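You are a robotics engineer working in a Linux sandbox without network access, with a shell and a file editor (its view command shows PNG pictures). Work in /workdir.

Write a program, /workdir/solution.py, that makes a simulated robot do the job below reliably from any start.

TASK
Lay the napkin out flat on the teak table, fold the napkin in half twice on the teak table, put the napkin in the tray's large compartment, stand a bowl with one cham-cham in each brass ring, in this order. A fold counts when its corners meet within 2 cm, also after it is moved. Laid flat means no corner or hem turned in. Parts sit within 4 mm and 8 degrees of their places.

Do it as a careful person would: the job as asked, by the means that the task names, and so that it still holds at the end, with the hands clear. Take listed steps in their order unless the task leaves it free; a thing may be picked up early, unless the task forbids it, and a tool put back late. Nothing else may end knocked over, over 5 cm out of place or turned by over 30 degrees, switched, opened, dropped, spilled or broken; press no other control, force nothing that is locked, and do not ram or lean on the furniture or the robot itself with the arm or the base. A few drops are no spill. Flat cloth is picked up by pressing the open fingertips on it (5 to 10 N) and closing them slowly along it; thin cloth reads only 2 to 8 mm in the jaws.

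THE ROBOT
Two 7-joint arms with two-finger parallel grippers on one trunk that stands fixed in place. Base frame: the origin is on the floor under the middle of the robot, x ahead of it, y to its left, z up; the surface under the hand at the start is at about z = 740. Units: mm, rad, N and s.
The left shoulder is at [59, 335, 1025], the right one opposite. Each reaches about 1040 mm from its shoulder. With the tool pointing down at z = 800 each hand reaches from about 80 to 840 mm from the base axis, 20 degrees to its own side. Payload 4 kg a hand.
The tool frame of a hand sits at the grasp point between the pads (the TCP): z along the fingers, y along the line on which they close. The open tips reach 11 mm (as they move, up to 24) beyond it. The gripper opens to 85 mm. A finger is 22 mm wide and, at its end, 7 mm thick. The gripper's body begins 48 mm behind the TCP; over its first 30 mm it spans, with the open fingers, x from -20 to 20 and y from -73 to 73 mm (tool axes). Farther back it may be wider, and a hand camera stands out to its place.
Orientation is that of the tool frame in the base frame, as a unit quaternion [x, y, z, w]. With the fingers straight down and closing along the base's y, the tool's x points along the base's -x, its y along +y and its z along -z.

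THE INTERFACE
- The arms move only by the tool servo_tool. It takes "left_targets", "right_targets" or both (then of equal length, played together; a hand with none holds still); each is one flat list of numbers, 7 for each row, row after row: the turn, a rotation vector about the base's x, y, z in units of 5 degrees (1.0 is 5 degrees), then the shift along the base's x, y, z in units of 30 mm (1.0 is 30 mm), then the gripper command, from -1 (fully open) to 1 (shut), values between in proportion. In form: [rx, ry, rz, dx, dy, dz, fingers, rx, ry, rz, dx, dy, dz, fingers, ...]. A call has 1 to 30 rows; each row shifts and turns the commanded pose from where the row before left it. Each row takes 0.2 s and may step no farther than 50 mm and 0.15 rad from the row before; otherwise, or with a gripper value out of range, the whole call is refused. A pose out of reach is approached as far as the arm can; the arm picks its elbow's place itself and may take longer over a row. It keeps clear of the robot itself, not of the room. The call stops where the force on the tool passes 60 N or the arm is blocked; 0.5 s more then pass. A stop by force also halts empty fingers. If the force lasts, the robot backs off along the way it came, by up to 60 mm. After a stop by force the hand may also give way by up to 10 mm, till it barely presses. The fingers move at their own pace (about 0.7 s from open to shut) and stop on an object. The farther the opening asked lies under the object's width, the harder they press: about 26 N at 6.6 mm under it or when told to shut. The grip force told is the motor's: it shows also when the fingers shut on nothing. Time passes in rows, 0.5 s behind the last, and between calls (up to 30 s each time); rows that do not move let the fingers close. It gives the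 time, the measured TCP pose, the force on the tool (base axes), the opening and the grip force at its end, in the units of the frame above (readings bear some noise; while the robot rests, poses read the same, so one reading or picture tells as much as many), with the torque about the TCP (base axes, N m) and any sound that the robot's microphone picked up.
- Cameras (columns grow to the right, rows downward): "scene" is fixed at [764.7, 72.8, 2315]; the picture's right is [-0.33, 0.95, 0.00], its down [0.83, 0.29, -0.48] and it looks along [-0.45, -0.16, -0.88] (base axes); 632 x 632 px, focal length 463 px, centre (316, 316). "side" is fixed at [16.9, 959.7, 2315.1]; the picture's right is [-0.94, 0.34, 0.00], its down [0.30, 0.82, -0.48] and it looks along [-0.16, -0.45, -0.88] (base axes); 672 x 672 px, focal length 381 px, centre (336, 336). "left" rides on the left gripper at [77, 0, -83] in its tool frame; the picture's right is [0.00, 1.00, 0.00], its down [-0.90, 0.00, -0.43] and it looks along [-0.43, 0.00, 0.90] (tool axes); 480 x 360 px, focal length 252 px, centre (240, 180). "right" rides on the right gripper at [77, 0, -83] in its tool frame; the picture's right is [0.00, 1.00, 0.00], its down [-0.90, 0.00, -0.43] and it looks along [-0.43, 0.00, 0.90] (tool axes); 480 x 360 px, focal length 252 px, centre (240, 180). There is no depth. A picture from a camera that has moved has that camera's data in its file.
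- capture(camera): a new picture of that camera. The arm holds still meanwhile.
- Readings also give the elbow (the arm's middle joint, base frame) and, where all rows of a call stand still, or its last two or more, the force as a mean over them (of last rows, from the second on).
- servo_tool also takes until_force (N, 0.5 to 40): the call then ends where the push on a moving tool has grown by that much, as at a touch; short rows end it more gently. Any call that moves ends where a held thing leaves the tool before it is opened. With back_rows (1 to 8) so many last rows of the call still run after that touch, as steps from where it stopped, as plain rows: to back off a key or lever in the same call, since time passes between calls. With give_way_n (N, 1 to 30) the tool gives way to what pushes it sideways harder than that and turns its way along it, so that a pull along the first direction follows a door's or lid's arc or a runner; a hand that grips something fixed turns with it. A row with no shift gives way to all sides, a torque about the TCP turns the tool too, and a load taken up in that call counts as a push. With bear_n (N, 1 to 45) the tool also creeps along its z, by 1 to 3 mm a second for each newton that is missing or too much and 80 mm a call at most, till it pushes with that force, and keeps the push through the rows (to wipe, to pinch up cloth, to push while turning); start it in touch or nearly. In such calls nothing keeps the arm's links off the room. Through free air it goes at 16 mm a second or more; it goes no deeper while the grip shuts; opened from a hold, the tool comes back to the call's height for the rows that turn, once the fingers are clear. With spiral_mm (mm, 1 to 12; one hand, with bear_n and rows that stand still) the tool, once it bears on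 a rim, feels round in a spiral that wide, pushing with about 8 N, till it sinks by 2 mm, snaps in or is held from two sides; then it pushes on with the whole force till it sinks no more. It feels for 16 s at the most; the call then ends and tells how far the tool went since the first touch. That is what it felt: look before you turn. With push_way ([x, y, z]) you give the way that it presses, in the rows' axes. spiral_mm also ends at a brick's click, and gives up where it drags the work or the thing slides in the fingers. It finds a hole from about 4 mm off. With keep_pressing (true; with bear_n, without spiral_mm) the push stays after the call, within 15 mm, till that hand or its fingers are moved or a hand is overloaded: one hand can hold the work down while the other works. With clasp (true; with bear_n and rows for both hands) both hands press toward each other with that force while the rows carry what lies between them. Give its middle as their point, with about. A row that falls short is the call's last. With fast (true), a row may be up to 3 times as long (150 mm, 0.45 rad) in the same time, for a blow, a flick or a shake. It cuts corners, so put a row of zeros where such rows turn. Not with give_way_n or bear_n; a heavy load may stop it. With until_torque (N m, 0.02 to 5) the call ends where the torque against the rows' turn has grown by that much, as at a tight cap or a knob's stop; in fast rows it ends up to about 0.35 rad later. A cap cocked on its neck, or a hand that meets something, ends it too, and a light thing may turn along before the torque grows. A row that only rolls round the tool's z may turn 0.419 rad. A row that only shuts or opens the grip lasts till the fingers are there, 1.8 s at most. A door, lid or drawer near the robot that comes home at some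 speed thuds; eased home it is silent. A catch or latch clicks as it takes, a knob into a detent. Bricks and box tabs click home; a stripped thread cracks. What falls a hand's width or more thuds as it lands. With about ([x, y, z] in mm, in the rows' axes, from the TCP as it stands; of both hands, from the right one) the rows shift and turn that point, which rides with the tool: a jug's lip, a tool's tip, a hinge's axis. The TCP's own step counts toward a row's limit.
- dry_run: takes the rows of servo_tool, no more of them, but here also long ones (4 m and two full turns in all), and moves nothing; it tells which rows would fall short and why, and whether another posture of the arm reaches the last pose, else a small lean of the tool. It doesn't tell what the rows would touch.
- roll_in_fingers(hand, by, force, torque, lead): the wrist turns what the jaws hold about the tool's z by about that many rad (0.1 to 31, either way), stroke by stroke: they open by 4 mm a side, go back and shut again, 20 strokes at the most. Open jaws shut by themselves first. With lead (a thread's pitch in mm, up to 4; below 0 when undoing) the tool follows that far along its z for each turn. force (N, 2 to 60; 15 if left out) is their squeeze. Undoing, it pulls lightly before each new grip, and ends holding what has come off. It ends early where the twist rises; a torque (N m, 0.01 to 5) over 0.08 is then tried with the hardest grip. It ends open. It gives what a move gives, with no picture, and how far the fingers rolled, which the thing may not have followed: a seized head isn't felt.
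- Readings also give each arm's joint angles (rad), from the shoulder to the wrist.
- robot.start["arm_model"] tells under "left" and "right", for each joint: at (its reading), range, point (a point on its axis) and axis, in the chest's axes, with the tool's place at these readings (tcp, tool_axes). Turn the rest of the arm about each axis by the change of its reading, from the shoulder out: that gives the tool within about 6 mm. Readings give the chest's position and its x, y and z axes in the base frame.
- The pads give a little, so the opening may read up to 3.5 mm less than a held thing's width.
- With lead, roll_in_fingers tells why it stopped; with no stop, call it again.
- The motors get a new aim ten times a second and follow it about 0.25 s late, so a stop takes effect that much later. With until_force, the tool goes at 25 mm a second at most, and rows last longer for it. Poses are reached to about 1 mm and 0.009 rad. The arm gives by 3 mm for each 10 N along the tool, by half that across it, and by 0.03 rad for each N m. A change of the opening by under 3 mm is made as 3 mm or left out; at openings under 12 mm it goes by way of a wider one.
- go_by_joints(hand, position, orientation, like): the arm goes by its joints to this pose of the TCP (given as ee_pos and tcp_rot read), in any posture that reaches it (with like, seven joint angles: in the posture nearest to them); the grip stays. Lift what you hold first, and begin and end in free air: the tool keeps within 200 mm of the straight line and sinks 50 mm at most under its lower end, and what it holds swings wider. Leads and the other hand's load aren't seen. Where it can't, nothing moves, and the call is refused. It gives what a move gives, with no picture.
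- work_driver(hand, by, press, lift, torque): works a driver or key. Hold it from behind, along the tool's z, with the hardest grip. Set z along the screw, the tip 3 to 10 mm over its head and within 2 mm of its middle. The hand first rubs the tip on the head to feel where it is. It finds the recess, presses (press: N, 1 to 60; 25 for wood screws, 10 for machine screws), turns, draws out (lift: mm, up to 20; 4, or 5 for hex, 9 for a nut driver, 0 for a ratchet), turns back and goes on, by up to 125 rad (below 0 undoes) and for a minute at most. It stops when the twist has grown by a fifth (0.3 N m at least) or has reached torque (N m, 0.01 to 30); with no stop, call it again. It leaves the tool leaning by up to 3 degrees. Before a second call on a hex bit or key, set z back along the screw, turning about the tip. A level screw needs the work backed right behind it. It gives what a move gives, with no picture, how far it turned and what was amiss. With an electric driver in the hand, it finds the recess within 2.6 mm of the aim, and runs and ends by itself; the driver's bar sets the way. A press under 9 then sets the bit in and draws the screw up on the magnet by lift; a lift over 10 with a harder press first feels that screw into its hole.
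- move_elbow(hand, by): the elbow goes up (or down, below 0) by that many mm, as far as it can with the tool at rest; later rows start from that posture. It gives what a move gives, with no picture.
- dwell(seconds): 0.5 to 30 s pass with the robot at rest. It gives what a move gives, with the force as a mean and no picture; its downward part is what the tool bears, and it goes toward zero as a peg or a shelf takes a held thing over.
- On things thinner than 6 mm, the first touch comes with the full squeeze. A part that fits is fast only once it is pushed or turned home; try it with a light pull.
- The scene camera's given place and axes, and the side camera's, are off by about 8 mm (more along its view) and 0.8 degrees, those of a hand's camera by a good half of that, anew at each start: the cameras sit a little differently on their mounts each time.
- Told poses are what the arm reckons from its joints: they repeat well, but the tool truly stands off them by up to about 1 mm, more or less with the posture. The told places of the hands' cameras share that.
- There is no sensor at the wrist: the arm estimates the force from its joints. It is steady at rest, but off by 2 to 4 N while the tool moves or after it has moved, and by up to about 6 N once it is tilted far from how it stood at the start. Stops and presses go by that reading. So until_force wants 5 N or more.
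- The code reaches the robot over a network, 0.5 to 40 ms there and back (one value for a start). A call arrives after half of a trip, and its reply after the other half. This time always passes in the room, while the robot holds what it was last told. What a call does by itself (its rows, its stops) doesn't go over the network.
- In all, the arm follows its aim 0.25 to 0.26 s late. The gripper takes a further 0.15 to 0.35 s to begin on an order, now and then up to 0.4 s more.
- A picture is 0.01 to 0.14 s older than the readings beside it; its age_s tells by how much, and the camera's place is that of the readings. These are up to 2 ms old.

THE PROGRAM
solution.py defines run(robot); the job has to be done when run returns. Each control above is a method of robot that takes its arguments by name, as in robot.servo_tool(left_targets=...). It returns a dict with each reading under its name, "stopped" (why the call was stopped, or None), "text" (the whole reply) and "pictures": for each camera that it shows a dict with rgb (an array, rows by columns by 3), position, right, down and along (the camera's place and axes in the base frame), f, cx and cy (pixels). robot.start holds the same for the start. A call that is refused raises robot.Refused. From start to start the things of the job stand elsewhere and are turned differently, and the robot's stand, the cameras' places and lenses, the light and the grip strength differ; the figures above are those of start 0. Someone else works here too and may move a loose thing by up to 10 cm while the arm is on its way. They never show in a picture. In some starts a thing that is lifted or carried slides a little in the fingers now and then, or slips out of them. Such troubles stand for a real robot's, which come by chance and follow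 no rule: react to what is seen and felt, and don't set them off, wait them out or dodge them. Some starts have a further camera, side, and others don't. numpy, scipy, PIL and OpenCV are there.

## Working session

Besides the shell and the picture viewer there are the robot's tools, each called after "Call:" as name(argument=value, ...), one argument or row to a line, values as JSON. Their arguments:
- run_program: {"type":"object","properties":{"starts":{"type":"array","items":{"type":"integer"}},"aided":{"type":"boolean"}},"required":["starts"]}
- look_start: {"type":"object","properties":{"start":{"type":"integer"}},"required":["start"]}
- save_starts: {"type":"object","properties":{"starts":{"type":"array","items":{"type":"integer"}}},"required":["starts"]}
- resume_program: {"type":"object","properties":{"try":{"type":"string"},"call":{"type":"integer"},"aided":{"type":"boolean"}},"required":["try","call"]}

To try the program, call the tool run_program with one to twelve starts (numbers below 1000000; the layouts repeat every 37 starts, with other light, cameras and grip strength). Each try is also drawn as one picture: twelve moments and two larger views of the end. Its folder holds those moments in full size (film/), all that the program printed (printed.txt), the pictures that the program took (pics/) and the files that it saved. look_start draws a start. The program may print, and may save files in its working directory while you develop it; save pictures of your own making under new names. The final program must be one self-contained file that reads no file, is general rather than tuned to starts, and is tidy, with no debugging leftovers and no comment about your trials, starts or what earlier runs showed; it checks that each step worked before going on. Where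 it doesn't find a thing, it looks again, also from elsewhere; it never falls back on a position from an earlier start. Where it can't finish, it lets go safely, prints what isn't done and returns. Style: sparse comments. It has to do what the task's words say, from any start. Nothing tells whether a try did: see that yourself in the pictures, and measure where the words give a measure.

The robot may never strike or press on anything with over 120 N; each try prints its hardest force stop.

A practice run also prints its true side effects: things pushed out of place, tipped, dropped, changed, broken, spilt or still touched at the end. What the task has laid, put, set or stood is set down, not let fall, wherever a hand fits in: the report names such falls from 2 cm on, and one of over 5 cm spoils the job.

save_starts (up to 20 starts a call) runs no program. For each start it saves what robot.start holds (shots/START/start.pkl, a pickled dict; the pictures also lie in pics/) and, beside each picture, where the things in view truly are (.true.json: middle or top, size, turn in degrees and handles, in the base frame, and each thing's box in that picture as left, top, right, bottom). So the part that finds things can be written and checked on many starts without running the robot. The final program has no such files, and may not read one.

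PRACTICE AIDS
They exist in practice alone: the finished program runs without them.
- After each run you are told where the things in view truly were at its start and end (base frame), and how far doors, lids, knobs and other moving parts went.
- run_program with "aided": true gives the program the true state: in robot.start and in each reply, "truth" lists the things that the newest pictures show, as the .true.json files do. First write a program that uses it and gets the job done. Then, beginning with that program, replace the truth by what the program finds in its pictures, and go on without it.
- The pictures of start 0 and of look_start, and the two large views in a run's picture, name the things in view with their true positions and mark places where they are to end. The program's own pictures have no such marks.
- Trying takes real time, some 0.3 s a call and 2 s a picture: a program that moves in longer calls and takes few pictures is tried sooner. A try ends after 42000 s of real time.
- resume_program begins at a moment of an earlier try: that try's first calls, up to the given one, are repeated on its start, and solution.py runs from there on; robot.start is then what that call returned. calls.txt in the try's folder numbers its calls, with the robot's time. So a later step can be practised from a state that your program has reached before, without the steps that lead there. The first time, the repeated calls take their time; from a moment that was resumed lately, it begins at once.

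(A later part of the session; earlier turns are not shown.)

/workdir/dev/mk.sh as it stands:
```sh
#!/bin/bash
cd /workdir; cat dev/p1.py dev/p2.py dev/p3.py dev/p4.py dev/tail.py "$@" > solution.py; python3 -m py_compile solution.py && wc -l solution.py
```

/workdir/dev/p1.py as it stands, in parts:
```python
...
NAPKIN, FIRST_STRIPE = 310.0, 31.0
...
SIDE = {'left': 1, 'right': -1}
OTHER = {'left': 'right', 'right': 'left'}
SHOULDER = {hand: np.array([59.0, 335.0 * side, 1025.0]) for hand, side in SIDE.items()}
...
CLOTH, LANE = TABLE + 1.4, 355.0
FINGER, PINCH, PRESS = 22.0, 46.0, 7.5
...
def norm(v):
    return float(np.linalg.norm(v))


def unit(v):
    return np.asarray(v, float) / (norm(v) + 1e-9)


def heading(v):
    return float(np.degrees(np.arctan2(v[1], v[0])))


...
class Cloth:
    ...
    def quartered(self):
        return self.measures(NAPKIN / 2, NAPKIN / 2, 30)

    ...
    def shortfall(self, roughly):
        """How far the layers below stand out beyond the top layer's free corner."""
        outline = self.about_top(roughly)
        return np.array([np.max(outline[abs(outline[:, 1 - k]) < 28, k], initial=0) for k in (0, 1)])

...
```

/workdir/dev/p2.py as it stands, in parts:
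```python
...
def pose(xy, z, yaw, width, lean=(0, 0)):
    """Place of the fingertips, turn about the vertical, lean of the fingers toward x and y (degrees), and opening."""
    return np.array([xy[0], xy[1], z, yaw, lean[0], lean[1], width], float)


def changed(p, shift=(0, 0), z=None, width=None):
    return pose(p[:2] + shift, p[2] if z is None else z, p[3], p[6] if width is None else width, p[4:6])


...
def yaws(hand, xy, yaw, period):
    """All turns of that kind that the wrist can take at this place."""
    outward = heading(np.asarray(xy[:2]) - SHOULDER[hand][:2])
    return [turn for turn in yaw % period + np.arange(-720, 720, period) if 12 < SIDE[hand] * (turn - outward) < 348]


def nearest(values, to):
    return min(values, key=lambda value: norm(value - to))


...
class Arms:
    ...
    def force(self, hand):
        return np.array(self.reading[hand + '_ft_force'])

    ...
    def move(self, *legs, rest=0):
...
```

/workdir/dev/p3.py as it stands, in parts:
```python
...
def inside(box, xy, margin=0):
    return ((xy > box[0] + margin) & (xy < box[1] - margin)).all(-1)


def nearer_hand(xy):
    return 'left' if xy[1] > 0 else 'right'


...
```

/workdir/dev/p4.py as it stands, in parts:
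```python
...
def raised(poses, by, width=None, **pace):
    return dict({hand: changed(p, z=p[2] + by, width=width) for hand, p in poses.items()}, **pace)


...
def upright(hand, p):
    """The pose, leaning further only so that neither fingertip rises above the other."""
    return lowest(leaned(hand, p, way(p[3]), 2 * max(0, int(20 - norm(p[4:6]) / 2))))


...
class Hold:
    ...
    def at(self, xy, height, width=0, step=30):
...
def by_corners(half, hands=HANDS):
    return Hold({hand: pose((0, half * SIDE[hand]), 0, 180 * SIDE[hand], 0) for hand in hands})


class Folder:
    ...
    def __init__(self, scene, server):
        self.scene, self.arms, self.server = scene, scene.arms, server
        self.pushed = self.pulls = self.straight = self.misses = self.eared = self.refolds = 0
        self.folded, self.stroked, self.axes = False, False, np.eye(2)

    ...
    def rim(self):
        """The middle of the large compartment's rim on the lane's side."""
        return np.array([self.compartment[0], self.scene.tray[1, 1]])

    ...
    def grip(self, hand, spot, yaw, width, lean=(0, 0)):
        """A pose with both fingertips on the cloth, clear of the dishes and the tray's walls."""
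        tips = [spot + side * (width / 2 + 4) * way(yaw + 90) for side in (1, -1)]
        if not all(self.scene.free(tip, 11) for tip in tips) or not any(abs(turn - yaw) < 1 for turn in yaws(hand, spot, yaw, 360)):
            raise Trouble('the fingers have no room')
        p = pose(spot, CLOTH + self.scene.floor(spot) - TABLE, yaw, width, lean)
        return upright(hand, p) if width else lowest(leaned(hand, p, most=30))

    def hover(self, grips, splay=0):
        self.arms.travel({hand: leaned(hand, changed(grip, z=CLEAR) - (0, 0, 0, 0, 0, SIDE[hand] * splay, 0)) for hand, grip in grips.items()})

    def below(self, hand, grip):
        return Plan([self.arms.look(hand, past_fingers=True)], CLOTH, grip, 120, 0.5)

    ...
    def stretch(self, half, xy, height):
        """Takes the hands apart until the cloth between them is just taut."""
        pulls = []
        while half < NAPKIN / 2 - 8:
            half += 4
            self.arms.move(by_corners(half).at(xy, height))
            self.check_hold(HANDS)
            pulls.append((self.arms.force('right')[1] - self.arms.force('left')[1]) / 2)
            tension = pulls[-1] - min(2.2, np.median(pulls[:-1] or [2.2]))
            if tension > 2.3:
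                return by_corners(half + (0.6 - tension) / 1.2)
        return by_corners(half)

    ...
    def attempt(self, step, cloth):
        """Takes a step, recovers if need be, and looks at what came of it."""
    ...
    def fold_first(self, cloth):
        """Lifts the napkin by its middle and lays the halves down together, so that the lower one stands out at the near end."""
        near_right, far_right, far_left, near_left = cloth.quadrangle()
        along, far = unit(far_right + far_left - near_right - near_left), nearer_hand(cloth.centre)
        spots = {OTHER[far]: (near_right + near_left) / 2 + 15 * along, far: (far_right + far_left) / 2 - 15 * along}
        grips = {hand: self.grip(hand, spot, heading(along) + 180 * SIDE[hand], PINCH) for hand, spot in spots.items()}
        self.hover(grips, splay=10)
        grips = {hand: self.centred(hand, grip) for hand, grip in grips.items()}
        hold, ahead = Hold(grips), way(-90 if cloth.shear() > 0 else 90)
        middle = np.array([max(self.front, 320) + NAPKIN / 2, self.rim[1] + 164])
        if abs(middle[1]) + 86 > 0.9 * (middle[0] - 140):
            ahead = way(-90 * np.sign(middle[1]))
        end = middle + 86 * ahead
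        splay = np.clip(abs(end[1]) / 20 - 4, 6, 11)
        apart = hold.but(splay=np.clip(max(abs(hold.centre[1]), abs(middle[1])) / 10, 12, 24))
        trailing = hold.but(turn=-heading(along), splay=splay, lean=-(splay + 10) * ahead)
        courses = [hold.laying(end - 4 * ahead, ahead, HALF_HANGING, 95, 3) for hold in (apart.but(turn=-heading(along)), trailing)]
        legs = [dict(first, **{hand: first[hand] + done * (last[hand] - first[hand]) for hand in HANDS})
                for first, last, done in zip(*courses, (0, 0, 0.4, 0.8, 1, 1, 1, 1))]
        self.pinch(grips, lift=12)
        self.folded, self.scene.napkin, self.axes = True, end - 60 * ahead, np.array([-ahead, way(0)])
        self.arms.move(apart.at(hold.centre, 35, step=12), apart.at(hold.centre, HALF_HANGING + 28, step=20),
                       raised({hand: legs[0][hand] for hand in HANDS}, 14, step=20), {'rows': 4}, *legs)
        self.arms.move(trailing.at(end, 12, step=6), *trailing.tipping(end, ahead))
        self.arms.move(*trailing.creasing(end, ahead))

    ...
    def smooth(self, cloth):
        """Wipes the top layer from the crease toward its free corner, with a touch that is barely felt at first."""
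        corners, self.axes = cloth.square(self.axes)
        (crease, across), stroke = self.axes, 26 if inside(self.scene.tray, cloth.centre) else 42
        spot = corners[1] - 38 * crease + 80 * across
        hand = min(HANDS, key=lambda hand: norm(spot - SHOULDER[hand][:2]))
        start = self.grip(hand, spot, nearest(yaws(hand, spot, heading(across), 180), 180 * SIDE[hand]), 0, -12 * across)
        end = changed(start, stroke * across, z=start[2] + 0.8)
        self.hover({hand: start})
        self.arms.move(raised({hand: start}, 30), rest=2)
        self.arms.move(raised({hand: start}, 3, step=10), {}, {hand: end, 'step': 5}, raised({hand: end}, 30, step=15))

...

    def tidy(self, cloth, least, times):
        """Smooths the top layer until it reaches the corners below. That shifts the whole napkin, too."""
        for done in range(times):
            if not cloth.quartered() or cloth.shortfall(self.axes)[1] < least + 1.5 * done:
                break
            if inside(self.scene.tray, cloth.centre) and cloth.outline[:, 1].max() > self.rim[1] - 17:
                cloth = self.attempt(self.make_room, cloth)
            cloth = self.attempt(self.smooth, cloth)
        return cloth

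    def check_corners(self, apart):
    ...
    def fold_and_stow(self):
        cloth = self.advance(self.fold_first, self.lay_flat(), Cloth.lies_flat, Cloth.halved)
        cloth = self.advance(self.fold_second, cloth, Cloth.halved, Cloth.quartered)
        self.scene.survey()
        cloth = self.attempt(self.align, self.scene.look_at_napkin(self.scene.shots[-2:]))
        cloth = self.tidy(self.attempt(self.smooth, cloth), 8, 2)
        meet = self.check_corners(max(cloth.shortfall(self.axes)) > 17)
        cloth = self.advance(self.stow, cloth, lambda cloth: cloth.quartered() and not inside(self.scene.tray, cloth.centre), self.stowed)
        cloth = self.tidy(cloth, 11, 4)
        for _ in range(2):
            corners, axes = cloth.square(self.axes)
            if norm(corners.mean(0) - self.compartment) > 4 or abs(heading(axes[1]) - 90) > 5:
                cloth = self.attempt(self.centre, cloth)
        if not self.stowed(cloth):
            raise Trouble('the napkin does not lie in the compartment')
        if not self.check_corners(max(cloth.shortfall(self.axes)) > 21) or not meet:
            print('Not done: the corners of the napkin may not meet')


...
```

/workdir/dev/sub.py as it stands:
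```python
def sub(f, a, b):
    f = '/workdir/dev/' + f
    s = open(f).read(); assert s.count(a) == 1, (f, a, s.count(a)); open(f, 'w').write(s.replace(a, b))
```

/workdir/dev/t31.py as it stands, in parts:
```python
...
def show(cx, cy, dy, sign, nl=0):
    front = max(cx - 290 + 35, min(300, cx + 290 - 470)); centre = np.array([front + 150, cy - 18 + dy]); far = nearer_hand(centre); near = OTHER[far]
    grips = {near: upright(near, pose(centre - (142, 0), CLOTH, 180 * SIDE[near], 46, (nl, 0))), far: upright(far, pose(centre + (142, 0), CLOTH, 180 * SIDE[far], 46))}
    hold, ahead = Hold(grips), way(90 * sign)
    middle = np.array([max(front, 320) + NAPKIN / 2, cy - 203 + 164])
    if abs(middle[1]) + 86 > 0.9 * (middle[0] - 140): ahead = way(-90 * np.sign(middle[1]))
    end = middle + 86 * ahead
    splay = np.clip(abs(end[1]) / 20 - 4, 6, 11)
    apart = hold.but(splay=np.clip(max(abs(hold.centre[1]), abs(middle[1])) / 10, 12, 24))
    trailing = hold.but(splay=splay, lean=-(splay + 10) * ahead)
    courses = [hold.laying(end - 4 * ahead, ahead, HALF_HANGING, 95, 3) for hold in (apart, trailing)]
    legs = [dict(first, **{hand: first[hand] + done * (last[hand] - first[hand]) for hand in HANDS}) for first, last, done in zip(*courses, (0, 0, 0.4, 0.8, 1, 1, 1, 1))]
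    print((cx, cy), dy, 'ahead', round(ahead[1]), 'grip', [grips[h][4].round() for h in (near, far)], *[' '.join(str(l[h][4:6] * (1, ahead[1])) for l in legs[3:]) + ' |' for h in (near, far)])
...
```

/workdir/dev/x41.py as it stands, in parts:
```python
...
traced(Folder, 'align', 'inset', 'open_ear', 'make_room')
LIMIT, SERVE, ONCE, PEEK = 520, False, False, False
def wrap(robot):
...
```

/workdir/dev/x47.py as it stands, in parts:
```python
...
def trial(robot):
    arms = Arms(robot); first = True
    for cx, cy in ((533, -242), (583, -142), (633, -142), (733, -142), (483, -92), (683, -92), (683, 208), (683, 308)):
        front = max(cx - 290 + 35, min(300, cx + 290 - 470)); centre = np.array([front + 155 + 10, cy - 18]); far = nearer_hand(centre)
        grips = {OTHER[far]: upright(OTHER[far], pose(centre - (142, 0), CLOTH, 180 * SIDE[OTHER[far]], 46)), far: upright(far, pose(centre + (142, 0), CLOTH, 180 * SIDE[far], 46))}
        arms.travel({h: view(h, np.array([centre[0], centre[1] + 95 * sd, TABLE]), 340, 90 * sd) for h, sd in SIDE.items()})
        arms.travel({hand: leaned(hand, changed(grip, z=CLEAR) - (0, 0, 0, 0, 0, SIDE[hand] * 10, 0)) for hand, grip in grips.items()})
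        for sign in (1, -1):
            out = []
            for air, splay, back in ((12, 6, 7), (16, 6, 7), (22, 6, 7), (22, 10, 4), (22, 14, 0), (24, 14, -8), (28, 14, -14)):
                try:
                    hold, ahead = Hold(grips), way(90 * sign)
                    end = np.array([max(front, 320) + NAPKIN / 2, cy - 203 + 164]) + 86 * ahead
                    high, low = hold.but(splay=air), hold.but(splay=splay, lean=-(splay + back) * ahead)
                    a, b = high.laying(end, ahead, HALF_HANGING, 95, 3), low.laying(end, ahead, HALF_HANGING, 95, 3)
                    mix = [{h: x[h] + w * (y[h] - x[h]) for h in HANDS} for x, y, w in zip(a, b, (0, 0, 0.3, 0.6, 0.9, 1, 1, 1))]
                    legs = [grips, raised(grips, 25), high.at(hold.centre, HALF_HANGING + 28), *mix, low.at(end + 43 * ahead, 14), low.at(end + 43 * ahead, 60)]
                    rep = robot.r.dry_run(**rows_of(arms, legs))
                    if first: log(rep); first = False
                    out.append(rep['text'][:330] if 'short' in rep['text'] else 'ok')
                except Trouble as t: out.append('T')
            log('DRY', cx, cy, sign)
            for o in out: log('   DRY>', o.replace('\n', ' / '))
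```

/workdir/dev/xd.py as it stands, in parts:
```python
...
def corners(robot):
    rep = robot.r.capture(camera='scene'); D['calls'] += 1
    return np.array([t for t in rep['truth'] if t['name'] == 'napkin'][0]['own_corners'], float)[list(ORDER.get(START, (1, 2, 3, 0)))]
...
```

```bash
cd /workdir/dev; cp p4.py p4_123.py; python3 - <<'E'
from sub import sub
sub('p4.py', """        (crease, across), stroke = self.axes, 26 if inside(self.scene.tray, cloth.centre) else 42
        spot = corners[1] - 38 * crease + 80 * across
""", """        (crease, across), most = self.axes, 27 if inside(self.scene.tray, cloth.centre) else 42
        spot, stroke = corners[1] - 38 * crease + 80 * across, np.clip(1.2 * cloth.shortfall(self.axes)[1] + 12, 22, most)
""")
sub('p4.py', "raised({hand: start}, 3, step=10), {}, {hand: end, 'step': 5}, raised({hand: end}, 30, step=15))",
 "raised({hand: start}, 3, step=10), {}, {hand: end, 'step': 5}, raised({hand: end}, 30, step=15))")
sub('p4.py', """        start = self.grip(hand, spot, nearest(yaws(hand, spot, heading(across), 180), 180 * SIDE[hand]), 0, -12 * across)
        end = changed(start, stroke * across, z=start[2] + 0.8)
""", """        start = self.grip(hand, spot, nearest(yaws(hand, spot, heading(across), 180), 180 * SIDE[hand]), 0, -12 * across)
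        start[2] -= self.deeper
        end = changed(start, stroke * across, z=start[2] + 0.8)
""")
sub('p4.py', "self.folded, self.stroked, self.axes = False, False, np.eye(2)", "self.folded, self.stroked, self.axes, self.deeper = False, False, np.eye(2), 0.0")
sub('p4.py', """        for done in range(times):
            if not cloth.quartered() or cloth.shortfall(self.axes)[1] < least + 1.5 * done:
                break
            if inside(self.scene.tray, cloth.centre) and cloth.outline[:, 1].max() > self.rim[1] - 17:
                cloth = self.attempt(self.make_room, cloth)
            cloth = self.attempt(self.smooth, cloth)
        return cloth
""", """        for least in allowed:
            if not cloth.quartered() or cloth.shortfall(self.axes)[1] < least:
                break
            if inside(self.scene.tray, cloth.centre) and cloth.outline[:, 1].max() > self.rim[1] - 18:
                cloth = self.attempt(self.make_room, cloth)
            before, cloth = cloth, self.attempt(self.smooth, cloth)
            if norm(cloth.centre - before.centre) < 4:
                self.deeper = min(self.deeper + 0.5, 1.5)
        return cloth
""")
sub('p4.py', "def tidy(self, cloth, least, times):", "def tidy(self, cloth, *allowed):")
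sub('p4.py', '"""Smooths the top layer until it reaches the corners below. That shifts the whole napkin, too."""', '"""Smooths the top layer while it falls short by more than is allowed. That shifts the whole napkin, too."""')
sub('p4.py', "self.tidy(self.attempt(self.smooth, cloth), 8, 2)", "self.tidy(cloth, 0, 7, 10, 13)")
sub('p4.py', "self.tidy(cloth, 11, 4)", "self.tidy(cloth, 11, 12, 12, 13, 14, 15)")
sub('p4.py', """        self.hover(grips, splay=10)
""", """        if grips[far][4] > grips[near][4]:
            grips[near] = self.grip(near, spots[near], grips[near][3], PINCH, grips[far][4:6] + 2 * along)
        self.hover(grips, splay=10)
""")
sub('p4.py', """        along, far = unit(far_right + far_left - near_right - near_left), nearer_hand(cloth.centre)
        spots = {OTHER[far]: (near_right""", """        along, far = unit(far_right + far_left - near_right - near_left), nearer_hand(cloth.centre)
        near = OTHER[far]
        spots = {near: (near_right""")
sub('p4.py', """        end = middle + 86 * ahead
""", """        end, behind = middle + 86 * ahead, nearer_hand(-ahead)
        saved = np.clip(norm(end + hold.grips[behind][:2] - SHOULDER[behind][:2]) - 705, 0, 45)
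        end -= saved * ahead
""")
sub('p4.py', "HALF_HANGING, 95, 3) for hold", "HALF_HANGING, 95 - saved, 3) for hold")
sub('p4.py', """        pulls = []
        while half < NAPKIN / 2 - 8:
            half += 4
            self.arms.move(by_corners(half).at(xy, height))
""", """        pulls = []
        while half < NAPKIN / 2 - 8:
            if pulls or self.arms.force('right')[1] - self.arms.force('left')[1] < 12:
                half += 4
                self.arms.move(by_corners(half).at(xy, height))
""")
sub('t31.py', """    end = middle + 86 * ahead
""", """    end, behind = middle + 86 * ahead, nearer_hand(-ahead)
    saved = np.clip(norm(end + hold.grips[behind][:2] - SHOULDER[behind][:2]) - 705, 0, 45); end -= saved * ahead; print(round(saved), end=' ')
""")
sub('t31.py', "    hold, ahead = Hold", "    if grips[far][4] > grips[near][4]: grips[near] = upright(near, pose(grips[near], CLOTH, grips[near][3], 46, grips[far][4:6] + (2, 0)))\n    hold, ahead = Hold")
E
cd ..; python3 dev/t31.py | sed 's/np.float64//g; s/\. / /g; s/\.\]/]/g; s/  */ /g' | grep -v ') 0 ahead'
```

```text
45 (683, 308) -14 ahead 1 grip [(2.0), (0.0)] [ 4 -1] [ 6 -3] [ 7 -2] [ 30 -10] [9 2] | [ -0 -30] [ -0 -32] [ -0 -32] [ -0 -32] [ -0 -32] |
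0 (683, 308) -14 ahead -1 grip [(2.0), (0.0)] [ 2 -22] [ 2 -22] [ 2 -22] [ 2 -22] [ 2 -22] | [-0 -3] [ -0 -10] [ -0 -10] [ -0 -10] [ -0 -10] |
0 (683, 208) -14 ahead 1 grip [(0.0), (0.0)] [-0 -4] [ -0 -10] [ 1 -8] [ 8 -10] [ 14 -10] | [ -0 -26] [ -0 -28] [ -0 -28] [ -0 -28] [ -0 -28] |
7 (683, 208) -14 ahead -1 grip [(0.0), (0.0)] [ -0 -21] [ -0 -22] [ -0 -22] [ -0 -22] [ -0 -22] | [-0 -4] [ 2 -9] [ 2 -9] [ 2 -10] [ 4 -10] |
0 (533, -242) -14 ahead 1 grip [(0.0), (0.0)] [ -0 -22] [ -0 -22] [ -0 -22] [ -0 -22] [ -0 -22] | [-0 -3] [ -0 -10] [ -0 -10] [ -0 -10] [ -0 -10] |
0 (533, -242) -14 ahead 1 grip [(0.0), (0.0)] [ -0 -22] [ -0 -22] [ -0 -22] [ -0 -22] [ -0 -22] | [-0 -3] [ -0 -10] [ -0 -10] [ -0 -10] [ -0 -10] |
45 (733, -142) -14 ahead 1 grip [(6.0), (4.0)] [ 6 -21] [ 6 -22] [ 6 -22] [ 6 -22] [ 6 -22] | [ 6 -4] [ 6 -10] [ 8 -9] [ 8 -10] [ 8 -10] |
36 (733, -142) -14 ahead -1 grip [(6.0), (4.0)] [ 6 -4] [ 6 -10] [ 6 -10] [ 10 -10] [ 14 -10] | [ 4 -24] [ 4 -25] [ 4 -25] [ 4 -25] [ 4 -25] |
45 (683, 8) -14 ahead 1 grip [(6.0), (4.0)] [ 6 -20] [ 6 -22] [ 6 -22] [ 6 -22] [ 6 -22] | [ 7 -4] [ 8 -8] [ 9 -7] [ 12 -10] [ 14 -10] |
0 (683, 8) -14 ahead -1 grip [(6.0), (4.0)] [ 6 -6] [ 6 -10] [ 6 -10] [ 6 -10] [ 6 -10] | [ 4 -20] [ 4 -22] [ 4 -22] [ 4 -22] [ 4 -22] |
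0 (583, -142) -14 ahead 1 grip [(0.0), (0.0)] [ -0 -21] [ -0 -22] [ -0 -22] [ -0 -22] [ -0 -22] | [-0 -4] [ -0 -10] [ -0 -10] [ -0 -10] [ -0 -10] |
0 (583, -142) -14 ahead -1 grip [(0.0), (0.0)] [-0 -4] [ -0 -10] [ -0 -10] [ -0 -10] [ -0 -10] | [ -0 -27] [ -0 -29] [ -0 -29] [ -0 -29] [ -0 -29] |
45 (683, 308) -14 ahead 1 grip [(10.0), (0.0)] [10 -3] [12 -7] [13 -5] [ 30 -10] [15 -1] | [ -0 -30] [ -0 -32] [ -0 -32] [ -0 -32] [ -0 -32] |
45 (683, 308) -14 ahead 1 grip [(16.0), (0.0)] [16 -3] [ 16 -10] [17 -8] [ 30 -10] [20 -3] | [ -0 -30] [ -0 -32] [ -0 -32] [ -0 -32] [ -0 -32] |
```

```bash
cd /workdir/dev; python3 - <<'E'
from sub import sub
sub('p4.py', """        saved = np.clip(norm(end + hold.grips[behind][:2] - SHOULDER[behind][:2]) - 705, 0, 45)
""", """        strain = norm(end + hold.grips[behind][:2] - SHOULDER[behind][:2]) - 705
        saved, back = np.clip(strain, 0, 45), np.interp(strain, (60, 90), (10, 2))
""")
sub('p4.py', "lean=-(splay + 10) * ahead)", "lean=-(splay + back) * ahead)")
sub('t31.py', "    saved = np.clip(norm(end + hold.grips[behind][:2] - SHOULDER[behind][:2]) - 705, 0, 45);", "    strain = norm(end + hold.grips[behind][:2] - SHOULDER[behind][:2]) - 705; saved, back = np.clip(strain, 0, 45), np.interp(strain, (60, 90), (10, 2));")
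sub('t31.py', "(splay + 10)", "(splay + back)")
E
cd ..; python3 dev/t31.py | sed 's/np.float64//g; s/\. / /g; s/\.\]/]/g; s/  */ /g' | grep '^45'; sed -n '/def fold_first/,/def landing/p' dev/p4.py
```

```text
45 (683, 308) -14 ahead 1 grip [(2.0), (0.0)] [2 2] [ 3 -2] [ 4 -0] [14 -4] [20 -4] | [ -0 -25] [ -0 -26] [ -0 -26] [ -0 -26] [ -0 -26] |
45 (683, 308) 0 ahead 1 grip [(6.0), (0.0)] [6 2] [ 6 -4] [ 7 -2] [14 -4] [20 -4] | [ -0 -25] [ -0 -26] [ -0 -26] [ -0 -26] [ -0 -26] |
45 (733, -142) -14 ahead 1 grip [(6.0), (4.0)] [ 6 -21] [ 6 -22] [ 6 -22] [ 6 -22] [ 6 -22] | [ 6 -4] [ 6 -10] [ 8 -9] [ 8 -10] [ 8 -10] |
45 (733, -142) 0 ahead 1 grip [(6.0), (4.0)] [ 6 -21] [ 6 -22] [ 6 -22] [ 6 -22] [ 6 -22] | [ 6 -4] [ 6 -10] [ 8 -9] [ 8 -10] [ 8 -10] |
45 (683, 8) -14 ahead 1 grip [(6.0), (4.0)] [ 6 -19] [ 6 -20] [ 6 -20] [ 6 -20] [ 6 -20] | [ 5 -4] [ 8 -7] [ 8 -7] [10 -8] [12 -8] |
45 (683, 8) 0 ahead 1 grip [(8.0), (6.0)] [ 8 -19] [ 8 -20] [ 8 -20] [ 8 -20] [ 8 -20] | [ 6 -4] [ 8 -7] [ 8 -7] [10 -8] [12 -8] |
45 (683, 308) -14 ahead 1 grip [(10.0), (0.0)] [10 2] [10 -4] [10 -4] [14 -4] [20 -4] | [ -0 -25] [ -0 -26] [ -0 -26] [ -0 -26] [ -0 -26] |
45 (683, 308) -14 ahead 1 grip [(16.0), (0.0)] [16 2] [16 -4] [16 -4] [16 -4] [20 -4] | [ -0 -25] [ -0 -26] [ -0 -26] [ -0 -26] [ -0 -26] |
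    def fold_first(self, cloth):
        """Lifts the napkin by its middle and lays the halves down together, so that the lower one stands out at the near end."""
        near_right, far_right, far_left, near_left = cloth.quadrangle()
        along, far = unit(far_right + far_left - near_right - near_left), nearer_hand(cloth.centre)
        near = OTHER[far]
        spots = {near: (near_right + near_left) / 2 + 15 * along, far: (far_right + far_left) / 2 - 15 * along}
        grips = {hand: self.grip(hand, spot, heading(along) + 180 * SIDE[hand], PINCH) for hand, spot in spots.items()}
        if grips[far][4] > grips[near][4]:
            grips[near] = self.grip(near, spots[near], grips[near][3], PINCH, grips[far][4:6] + 2 * along)
        self.hover(grips, splay=10)
        grips = {hand: self.centred(hand, grip) for hand, grip in grips.items()}
        hold, ahead = Hold(grips), way(-90 if cloth.shear() > 0 else 90)
        middle = np.array([max(self.front, 320) + NAPKIN / 2, self.rim[1] + 164])
        if abs(middle[1]) + 86 > 0.9 * (middle[0] - 140):
            ahead = way(-90 * np.sign(middle[1]))
        end, behind = middle + 86 * ahead, nearer_hand(-ahead)
        strain = norm(end + hold.grips[behind][:2] - SHOULDER[behind][:2]) - 705
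        saved, back = np.clip(strain, 0, 45), np.interp(strain, (60, 90), (10, 2))
        end -= saved * ahead
        splay = np.clip(abs(end[1]) / 20 - 4, 6, 11)
        apart = hold.but(splay=np.clip(max(abs(hold.centre[1]), abs(middle[1])) / 10, 12, 24))
        trailing = hold.but(turn=-heading(along), splay=splay, lean=-(splay + back) * ahead)
        courses = [hold.laying(end - 4 * ahead, ahead, HALF_HANGING, 95 - saved, 3) for hold in (apart.but(turn=-heading(along)), trailing)]
        legs = [dict(first, **{hand: first[hand] + done * (last[hand] - first[hand]) for hand in HANDS})
                for first, last, done in zip(*courses, (0, 0, 0.4, 0.8, 1, 1, 1, 1))]
        self.pinch(grips, lift=12)
        self.folded, self.scene.napkin, self.axes = True, end - 60 * ahead, np.array([-ahead, way(0)])
        self.arms.move(apart.at(hold.centre, 35, step=12), apart.at(hold.centre, HALF_HANGING + 28, step=20),
                       raised({hand: legs[0][hand] for hand in HANDS}, 14, step=20), {'rows': 4}, *legs)
        self.arms.move(trailing.at(end, 12, step=6), *trailing.tipping(end, ahead))
        self.arms.move(*trailing.creasing(end, ahead))

    def landing(self, hold, end, along, sides):
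```

```bash
cd /workdir/dev; python3 - <<'E'
from sub import sub
sub('p4.py', "if grips[far][4] > grips[near][4]:", "if grips[far][4] > max(grips[near][4], 1):")
sub('x41.py', "LIMIT, SERVE, ONCE, PEEK = 520,", "LIMIT, SERVE, ONCE, PEEK = 750,")
E
./mk.sh dev/x41.py; cd ..
```

```text
1763 solution.py
```

Call:
run_program(
  starts=[1074,1079,1086,1089,1094,1095,1096,1098,1102,1107,1123,1132],
  aided=true,
)

```text
start 1074: the program ran to its end; ended at 787 s after 409 calls; force stops 0; side effects: none; picture: runs/124_start1074/film.png
truly, at the start (base frame, mm): napkin middle [558.0, -28.0, 768.0], its own corners [[661.0, -33.0, 741.0], [591.0, 54.0, 741.0], [510.0, 58.0, 741.0], [485.0, -127.0, 741.0]], 23% lying open; teak table top [683.0, 8.0, 740.0], turned 90.0 degrees; tray's large compartment top [634.0, -300.0, 744.0], turned 90.0 degrees; steel katori bowl middle [475.0, 394.0, 754.0], turned 109.0 degrees; coconut cham-cham middle [708.0, 294.0, 755.0], turned -160.0 degrees; steel katori bowl middle [500.0, 271.0, 754.0], turned -52.0 degrees; coconut cham-cham middle [726.0, 243.0, 755.0], turned -160.0 degrees; teal tray middle [583.0, -300.0, 749.0], turned -90.0 degrees; sweets plate middle [717.0, 268.0, 748.0], turned 110.0 degrees
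truly, at the end (base frame, mm): napkin middle [638.0, -303.0, 747.0], its own corners [[712.0, -239.0, 745.0], [709.0, -232.0, 751.0], [713.0, -219.0, 747.0], [715.0, -244.0, 748.0]], 26% lying open; teak table top [683.0, 8.0, 740.0], turned 90.0 degrees; tray's large compartment top [634.0, -300.0, 744.0], turned 90.0 degrees; steel katori bowl middle [475.0, 394.0, 754.0], turned 109.0 degrees; coconut cham-cham middle [708.0, 294.0, 755.0], turned -160.0 degrees; steel katori bowl middle [500.0, 271.0, 754.0], turned -52.0 degrees; coconut cham-cham middle [726.0, 243.0, 755.0], turned -160.0 degrees; large brass crown middle [605.0, 605.0, 747.0], turned -90.0 degrees; burner body middle [605.0, 725.0, 754.0], turned -90.0 degrees
Trying again: a hand fell short

start 1079: the program ran to its end; ended at 344 s after 177 calls; force stops 0; side effects: none; picture: runs/124_start1079/film.png
truly, at the start (base frame, mm): napkin middle [579.0, -140.0, 762.0], its own corners [[669.0, -194.0, 741.0], [622.0, -101.0, 741.0], [579.0, -38.0, 741.0], [483.0, -230.0, 741.0]], 28% lying open; teak table top [633.0, -142.0, 740.0], turned 90.0 degrees; tray's large compartment top [584.0, -450.0, 744.0], turned 90.0 degrees; steel katori bowl middle [438.0, 217.0, 754.0], turned 112.0 degrees; coconut cham-cham middle [629.0, 178.0, 755.0], turned 150.0 degrees; steel katori bowl middle [406.0, 80.0, 754.0], turned -24.0 degrees; coconut cham-cham middle [601.0, 130.0, 755.0], turned 150.0 degrees; sweets plate middle [615.0, 154.0, 748.0], turned 60.0 degrees; chrome bezel middle [665.0, 422.0, 743.0], turned -90.0 degrees; teal tray middle [533.0, -450.0, 749.0], turned -90.0 degrees; large brass crown middle [555.0, 455.0, 747.0], turned -90.0 degrees
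truly, at the end (base frame, mm): napkin middle [586.0, -446.0, 748.0], its own corners [[657.0, -369.0, 749.0], [648.0, -373.0, 747.0], [658.0, -376.0, 753.0], [660.0, -398.0, 752.0]], 24% lying open; teak table top [633.0, -142.0, 740.0], turned 90.0 degrees; tray's large compartment top [584.0, -450.0, 744.0], turned 90.0 degrees; steel katori bowl middle [438.0, 217.0, 754.0], turned 112.0 degrees; coconut cham-cham middle [629.0, 178.0, 755.0], turned 150.0 degrees; steel katori bowl middle [406.0, 80.0, 754.0], turned -24.0 degrees; coconut cham-cham middle [601.0, 130.0, 755.0], turned 150.0 degrees; burner body middle [555.0, 575.0, 754.0], turned -90.0 degrees; teal tray middle [533.0, -450.0, 749.0], turned -90.0 degrees; large brass crown middle [555.0, 455.0, 747.0], turned -90.0 degrees; table stove middle [635.0, 760.0, 775.0], turned -90.0 degrees

start 1086: the program ran to its end; ended at 280 s after 153 calls; force stops 0; side effects: none; picture: runs/124_start1086/film.png
truly, at the start (base frame, mm): napkin middle [624.0, 315.0, 763.0], its own corners [[704.0, 241.0, 741.0], [688.0, 343.0, 740.0], [636.0, 405.0, 741.0], [510.0, 241.0, 741.0]], 30% lying open; teak table top [683.0, 308.0, 740.0], turned 90.0 degrees; tray's large compartment top [634.0, 0.0, 744.0], turned 90.0 degrees; steel katori bowl middle [487.0, 676.0, 754.0], turned 100.0 degrees; coconut cham-cham middle [716.0, 561.0, 755.0], turned -155.0 degrees; steel katori bowl middle [476.0, 558.0, 754.0], turned 179.0 degrees; coconut cham-cham middle [739.0, 511.0, 755.0], turned -155.0 degrees; teal tray middle [583.0, 0.0, 749.0], turned -90.0 degrees; sweets plate middle [727.0, 536.0, 748.0], turned 115.0 degrees
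truly, at the end (base frame, mm): napkin middle [637.0, -3.0, 747.0], its own corners [[705.0, 68.0, 745.0], [698.0, 66.0, 744.0], [718.0, 69.0, 746.0], [716.0, 82.0, 745.0]], 27% lying open; teak table top [683.0, 308.0, 740.0], turned 90.0 degrees; tray's large compartment top [634.0, 0.0, 744.0], turned 90.0 degrees; steel katori bowl middle [487.0, 676.0, 754.0], turned 100.0 degrees; coconut cham-cham middle [716.0, 561.0, 755.0], turned -155.0 degrees; steel katori bowl middle [476.0, 558.0, 754.0], turned 179.0 degrees; coconut cham-cham middle [739.0, 511.0, 755.0], turned -155.0 degrees

start 1089: the program ran to its end; ended at 482 s after 258 calls; force stops 0; side effects: none; picture: runs/124_start1089/film.png
truly, at the start (base frame, mm): napkin middle [612.0, -25.0, 766.0], its own corners [[711.0, -35.0, 741.0], [630.0, 43.0, 741.0], [583.0, 67.0, 741.0], [544.0, -122.0, 741.0]], 22% lying open; teak table top [683.0, 8.0, 740.0], turned 90.0 degrees; tray's large compartment top [634.0, -300.0, 744.0], turned 90.0 degrees; steel katori bowl middle [502.0, 352.0, 754.0], turned -169.0 degrees; coconut cham-cham middle [660.0, 222.0, 755.0], turned 180.0 degrees; steel katori bowl middle [510.0, 217.0, 754.0], turned 167.0 degrees; coconut cham-cham middle [660.0, 167.0, 755.0], turned 180.0 degrees; teal tray middle [583.0, -300.0, 749.0], turned -90.0 degrees; sweets plate middle [660.0, 195.0, 748.0], turned 90.0 degrees
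truly, at the end (base frame, mm): napkin middle [635.0, -300.0, 748.0], its own corners [[705.0, -229.0, 767.0], [703.0, -229.0, 772.0], [712.0, -244.0, 759.0], [674.0, -233.0, 757.0]], 26% lying open; teak table top [683.0, 8.0, 740.0], turned 90.0 degrees; tray's large compartment top [634.0, -300.0, 744.0], turned 90.0 degrees; steel katori bowl middle [502.0, 352.0, 754.0], turned -169.0 degrees; coconut cham-cham middle [667.0, 268.0, 755.0], turned 177.0 degrees; steel katori bowl middle [510.0, 217.0, 754.0], turned 167.0 degrees; coconut cham-cham middle [664.0, 213.0, 755.0], turned 177.0 degrees; large brass crown middle [605.0, 605.0, 747.0], turned -90.0 degrees; burner body middle [605.0, 725.0, 754.0], turned -90.0 degrees

start 1094: the program ran to its end; ended at 1208 s after 571 calls; force stops 0; side effects: none; picture: runs/124_start1094/film.png
truly, at the start (base frame, mm): napkin middle [410.0, -228.0, 764.0], its own corners [[496.0, -292.0, 741.0], [470.0, -189.0, 741.0], [443.0, -129.0, 741.0], [284.0, -282.0, 741.0]], 26% lying open; teak table top [533.0, -242.0, 740.0], turned 90.0 degrees; tray's large compartment top [484.0, -550.0, 744.0], turned 90.0 degrees; steel katori bowl middle [335.0, 143.0, 754.0], turned 150.0 degrees; coconut cham-cham middle [548.0, 109.0, 755.0], turned 150.0 degrees; steel katori bowl middle [364.0, -7.0, 754.0], turned -150.0 degrees; coconut cham-cham middle [521.0, 61.0, 755.0], turned 150.0 degrees; sweets plate middle [535.0, 85.0, 748.0], turned 60.0 degrees; teal tray middle [433.0, -550.0, 749.0], turned -90.0 degrees; large brass crown middle [455.0, 355.0, 747.0], turned -90.0 degrees; chrome bezel middle [565.0, 322.0, 743.0], turned -90.0 degrees
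truly, at the end (base frame, mm): napkin middle [488.0, -556.0, 747.0], its own corners [[556.0, -488.0, 752.0], [563.0, -469.0, 746.0], [557.0, -468.0, 745.0], [555.0, -506.0, 763.0]], 28% lying open; teak table top [533.0, -242.0, 740.0], turned 90.0 degrees; tray's large compartment top [484.0, -550.0, 744.0], turned 90.0 degrees; steel katori bowl middle [335.0, 143.0, 754.0], turned 150.0 degrees; coconut cham-cham middle [548.0, 109.0, 755.0], turned 150.0 degrees; steel katori bowl middle [364.0, -7.0, 754.0], turned -150.0 degrees; coconut cham-cham middle [521.0, 61.0, 755.0], turned 150.0 degrees; teal tray middle [433.0, -550.0, 749.0], turned -90.0 degrees; table stove middle [535.0, 660.0, 775.0], turned -90.0 degrees; burner body middle [455.0, 475.0, 754.0], turned -90.0 degrees; large brass crown middle [455.0, 355.0, 747.0], turned -90.0 degrees
Trying again: the corners of the napkin do not meet
Trying again: the corners of the napkin do not meet
Trying again: enough
Trying again: enough
Not done: the napkin is not folded twice and in the tray

start 1095: the program ran to its end; ended at 778 s after 406 calls; force stops 0; side effects: none; picture: runs/124_start1095/film.png
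truly, at the start (base frame, mm): napkin middle [686.0, -104.0, 767.0], its own corners [[774.0, -157.0, 741.0], [722.0, -62.0, 740.0], [677.0, -6.0, 741.0], [586.0, -186.0, 748.0]], 24% lying open; teak table top [733.0, -142.0, 740.0], turned 90.0 degrees; tray's large compartment top [684.0, -450.0, 744.0], turned 90.0 degrees; steel katori bowl middle [515.0, 267.0, 754.0], turned -65.0 degrees; coconut cham-cham middle [675.0, 169.0, 755.0], turned -162.0 degrees; steel katori bowl middle [504.0, 80.0, 754.0], turned 83.0 degrees; coconut cham-cham middle [692.0, 117.0, 755.0], turned -162.0 degrees; teal tray middle [633.0, -450.0, 749.0], turned -90.0 degrees; sweets plate middle [684.0, 143.0, 748.0], turned 108.0 degrees; large brass crown middle [655.0, 455.0, 747.0], turned -90.0 degrees
truly, at the end (base frame, mm): napkin middle [617.0, -166.0, 743.0], its own corners [[467.0, -316.0, 743.0], [720.0, -280.0, 741.0], [781.0, -18.0, 744.0], [497.0, -42.0, 741.0]], 92% lying open; teak table top [733.0, -142.0, 740.0], turned 90.0 degrees; tray's large compartment top [684.0, -452.0, 744.0], turned 90.0 degrees; steel katori bowl middle [515.0, 267.0, 754.0], turned -65.0 degrees; coconut cham-cham middle [675.0, 169.0, 755.0], turned -162.0 degrees; steel katori bowl middle [504.0, 80.0, 754.0], turned 83.0 degrees; coconut cham-cham middle [692.0, 117.0, 755.0], turned -162.0 degrees
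Trying again: enough
Trying again: enough
Trying again: enough
Trying again: enough
Not done: the napkin is not folded twice and in the tray

start 1096: the program ran to its end; ended at 757 s after 393 calls; force stops 0; side effects: none; picture: runs/124_start1096/film.png
truly, at the start (base frame, mm): napkin middle [549.0, 280.0, 767.0], its own corners [[641.0, 223.0, 741.0], [594.0, 319.0, 741.0], [543.0, 412.0, 741.0], [447.0, 202.0, 741.0]], 29% lying open; teak table top [683.0, 208.0, 740.0], turned 90.0 degrees; tray's large compartment top [634.0, -100.0, 744.0], turned 90.0 degrees; steel katori bowl middle [483.0, 599.0, 754.0], turned 121.0 degrees; coconut cham-cham middle [676.0, 520.0, 755.0], turned 166.0 degrees; steel katori bowl middle [458.0, 464.0, 754.0], turned -112.0 degrees; coconut cham-cham middle [663.0, 467.0, 755.0], turned 166.0 degrees; sweets plate middle [669.0, 494.0, 748.0], turned 76.0 degrees; large brass crown middle [605.0, 805.0, 747.0], turned -90.0 degrees; chrome bezel middle [715.0, 772.0, 743.0], turned -90.0 degrees; teal tray middle [583.0, -100.0, 749.0], turned -90.0 degrees; stove knob middle [805.0, 775.0, 751.0], turned -55.0 degrees
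truly, at the end (base frame, mm): napkin middle [631.0, -101.0, 747.0], its own corners [[560.0, -24.0, 758.0], [558.0, -29.0, 756.0], [561.0, -21.0, 747.0], [558.0, -34.0, 758.0]], 25% lying open; teak table top [683.0, 208.0, 740.0], turned 90.0 degrees; tray's large compartment top [634.0, -102.0, 744.0], turned 91.0 degrees; steel katori bowl middle [483.0, 599.0, 754.0], turned 121.0 degrees; coconut cham-cham middle [676.0, 520.0, 755.0], turned 166.0 degrees; steel katori bowl middle [458.0, 464.0, 754.0], turned -112.0 degrees; coconut cham-cham middle [663.0, 467.0, 755.0], turned 166.0 degrees

start 1098: the program ran to its end; ended at 329 s after 169 calls; force stops 0; side effects: none; picture: runs/124_start1098/film.png
truly, at the start (base frame, mm): napkin middle [337.0, -46.0, 763.0], its own corners [[424.0, -115.0, 741.0], [403.0, -17.0, 741.0], [369.0, 60.0, 741.0], [213.0, -90.0, 741.0]], 27% lying open; teak table top [483.0, -42.0, 740.0], turned 90.0 degrees; tray's large compartment top [434.0, -350.0, 744.0], turned 90.0 degrees; steel katori bowl middle [318.0, 373.0, 754.0], turned 28.0 degrees; coconut cham-cham middle [537.0, 253.0, 755.0], turned -162.0 degrees; steel katori bowl middle [315.0, 255.0, 754.0], turned -178.0 degrees; coconut cham-cham middle [554.0, 201.0, 755.0], turned -162.0 degrees; sweets plate middle [546.0, 227.0, 748.0], turned 108.0 degrees; teal tray middle [383.0, -350.0, 749.0], turned -90.0 degrees
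truly, at the end (base frame, mm): napkin middle [432.0, -346.0, 747.0], its own corners [[505.0, -269.0, 745.0], [491.0, -269.0, 745.0], [514.0, -285.0, 748.0], [509.0, -269.0, 745.0]], 27% lying open; teak table top [483.0, -42.0, 740.0], turned 90.0 degrees; tray's large compartment top [434.0, -350.0, 744.0], turned 90.0 degrees; steel katori bowl middle [318.0, 373.0, 754.0], turned 28.0 degrees; coconut cham-cham middle [537.0, 253.0, 755.0], turned -162.0 degrees; steel katori bowl middle [315.0, 255.0, 754.0], turned -178.0 degrees; coconut cham-cham middle [554.0, 201.0, 755.0], turned -162.0 degrees; burner body middle [405.0, 675.0, 754.0], turned -90.0 degrees; large brass crown middle [405.0, 555.0, 747.0], turned -90.0 degrees; chrome bezel middle [515.0, 522.0, 743.0], turned -90.0 degrees; blue spill dish middle [552.0, 650.0, 747.0], turned -90.0 degrees; table stove middle [485.0, 860.0, 775.0], turned -90.0 degrees; teal tray middle [383.0, -350.0, 749.0], turned -90.0 degrees; stove knob middle [605.0, 525.0, 751.0], turned -55.0 degrees

start 1102: the program ran to its end; ended at 416 s after 203 calls; force stops 0; side effects: none; picture: runs/124_start1102/film.png
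truly, at the start (base frame, mm): napkin middle [588.0, -24.0, 764.0], its own corners [[684.0, -61.0, 741.0], [679.0, 46.0, 741.0], [564.0, 89.0, 741.0], [511.0, -129.0, 741.0]], 32% lying open; teak table top [683.0, 8.0, 740.0], turned 90.0 degrees; tray's large compartment top [634.0, -300.0, 744.0], turned 90.0 degrees; steel katori bowl middle [459.0, 372.0, 754.0], turned 80.0 degrees; coconut cham-cham middle [648.0, 347.0, 755.0], turned -158.0 degrees; steel katori bowl middle [452.0, 191.0, 754.0], turned -47.0 degrees; coconut cham-cham middle [669.0, 296.0, 755.0], turned -158.0 degrees; sweets plate middle [659.0, 321.0, 748.0], turned 112.0 degrees; teal tray middle [583.0, -300.0, 749.0], turned -90.0 degrees
truly, at the end (base frame, mm): napkin middle [637.0, -306.0, 747.0], its own corners [[705.0, -222.0, 746.0], [701.0, -220.0, 745.0], [702.0, -236.0, 750.0], [703.0, -227.0, 749.0]], 26% lying open; teak table top [683.0, 8.0, 740.0], turned 90.0 degrees; tray's large compartment top [634.0, -300.0, 744.0], turned 90.0 degrees; steel katori bowl middle [459.0, 372.0, 754.0], turned 80.0 degrees; coconut cham-cham middle [648.0, 347.0, 755.0], turned -158.0 degrees; steel katori bowl middle [452.0, 191.0, 754.0], turned -47.0 degrees; coconut cham-cham middle [669.0, 296.0, 755.0], turned -158.0 degrees; large brass crown middle [605.0, 605.0, 747.0], turned -90.0 degrees; burner body middle [605.0, 725.0, 754.0], turned -90.0 degrees

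start 1107: the program ran to its end; ended at 348 s after 190 calls; force stops 0; side effects: none; picture: runs/124_start1107/film.png
truly, at the start (base frame, mm): napkin middle [396.0, -30.0, 766.0], its own corners [[498.0, -55.0, 741.0], [480.0, 37.0, 741.0], [376.0, 62.0, 741.0], [309.0, -131.0, 741.0]], 27% lying open; teak table top [533.0, 8.0, 740.0], turned 90.0 degrees; tray's large compartment top [484.0, -300.0, 744.0], turned 90.0 degrees; steel katori bowl middle [353.0, 350.0, 754.0], turned 136.0 degrees; coconut cham-cham middle [525.0, 236.0, 755.0], turned -153.0 degrees; steel katori bowl middle [295.0, 183.0, 754.0], turned -101.0 degrees; coconut cham-cham middle [550.0, 187.0, 755.0], turned -153.0 degrees; teal tray middle [433.0, -300.0, 749.0], turned -90.0 degrees; sweets plate middle [538.0, 212.0, 748.0], turned 117.0 degrees
truly, at the end (base frame, mm): napkin middle [486.0, -298.0, 747.0], its own corners [[555.0, -215.0, 746.0], [550.0, -220.0, 745.0], [553.0, -233.0, 751.0], [548.0, -214.0, 751.0]], 26% lying open; teak table top [533.0, 8.0, 740.0], turned 90.0 degrees; tray's large compartment top [484.0, -300.0, 744.0], turned 90.0 degrees; steel katori bowl middle [353.0, 350.0, 754.0], turned 136.0 degrees; coconut cham-cham middle [521.0, 260.0, 755.0], turned -150.0 degrees; steel katori bowl middle [318.0, 220.0, 754.0], turned -101.0 degrees; coconut cham-cham middle [549.0, 213.0, 755.0], turned -150.0 degrees; large brass crown middle [455.0, 605.0, 747.0], turned -90.0 degrees; burner body middle [455.0, 725.0, 754.0], turned -90.0 degrees; chrome bezel middle [565.0, 572.0, 743.0], turned -90.0 degrees; blue spill dish middle [602.0, 700.0, 747.0], turned -90.0 degrees

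start 1123: the program ran to its end; ended at 389 s after 195 calls; force stops 0; side effects: none; picture: runs/124_start1123/film.png
truly, at the start (base frame, mm): napkin middle [624.0, 315.0, 763.0], its own corners [[704.0, 241.0, 741.0], [688.0, 343.0, 740.0], [636.0, 405.0, 741.0], [510.0, 241.0, 741.0]], 30% lying open; teak table top [683.0, 308.0, 740.0], turned 90.0 degrees; tray's large compartment top [634.0, 0.0, 744.0], turned 90.0 degrees; steel katori bowl middle [487.0, 676.0, 754.0], turned 100.0 degrees; coconut cham-cham middle [716.0, 561.0, 755.0], turned -155.0 degrees; steel katori bowl middle [476.0, 558.0, 754.0], turned 179.0 degrees; coconut cham-cham middle [739.0, 511.0, 755.0], turned -155.0 degrees; teal tray middle [583.0, 0.0, 749.0], turned -90.0 degrees
truly, at the end (base frame, mm): napkin middle [638.0, -5.0, 747.0], its own corners [[710.0, 71.0, 746.0], [703.0, 83.0, 746.0], [708.0, 65.0, 747.0], [706.0, 71.0, 746.0]], 27% lying open; teak table top [683.0, 308.0, 740.0], turned 90.0 degrees; tray's large compartment top [634.0, 0.0, 744.0], turned 90.0 degrees; steel katori bowl middle [487.0, 676.0, 754.0], turned 100.0 degrees; coconut cham-cham middle [716.0, 561.0, 755.0], turned -155.0 degrees; steel katori bowl middle [476.0, 558.0, 754.0], turned 179.0 degrees; coconut cham-cham middle [739.0, 511.0, 755.0], turned -155.0 degrees

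start 1132: the program ran to its end; ended at 794 s after 402 calls; force stops 0; side effects: none; picture: runs/124_start1132/film.png
truly, at the start (base frame, mm): napkin middle [686.0, -104.0, 767.0], its own corners [[774.0, -157.0, 741.0], [722.0, -62.0, 740.0], [677.0, -6.0, 741.0], [586.0, -186.0, 748.0]], 24% lying open; teak table top [733.0, -142.0, 740.0], turned 90.0 degrees; tray's large compartment top [684.0, -450.0, 744.0], turned 90.0 degrees; steel katori bowl middle [515.0, 267.0, 754.0], turned -65.0 degrees; coconut cham-cham middle [675.0, 169.0, 755.0], turned -162.0 degrees; steel katori bowl middle [504.0, 80.0, 754.0], turned 83.0 degrees; coconut cham-cham middle [692.0, 117.0, 755.0], turned -162.0 degrees; sweets plate middle [684.0, 143.0, 748.0], turned 108.0 degrees; teal tray middle [633.0, -450.0, 749.0], turned -90.0 degrees; large brass crown middle [655.0, 455.0, 747.0], turned -90.0 degrees; chrome bezel middle [765.0, 422.0, 743.0], turned -90.0 degrees
truly, at the end (base frame, mm): napkin middle [600.0, -219.0, 750.0], its own corners [[666.0, -114.0, 751.0], [771.0, -307.0, 741.0], [495.0, -294.0, 741.0], [493.0, -280.0, 740.0]], 43% lying open; teak table top [733.0, -142.0, 740.0], turned 90.0 degrees; tray's large compartment top [684.0, -451.0, 744.0], turned 90.0 degrees; steel katori bowl middle [515.0, 267.0, 754.0], turned -65.0 degrees; coconut cham-cham middle [675.0, 169.0, 755.0], turned -162.0 degrees; steel katori bowl middle [504.0, 80.0, 754.0], turned 83.0 degrees; coconut cham-cham middle [692.0, 117.0, 755.0], turned -162.0 degrees
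Trying again: a hand fell short
Trying again: a place is out of the left hand's reach
Trying again: a place is out of the left hand's reach
Trying again: a place is out of the left hand's reach
Trying again: the napkin does not lie as it should
Trying again: enough
Trying again: enough
Trying again: enough
Not done: the napkin is not folded twice and in the tray
```

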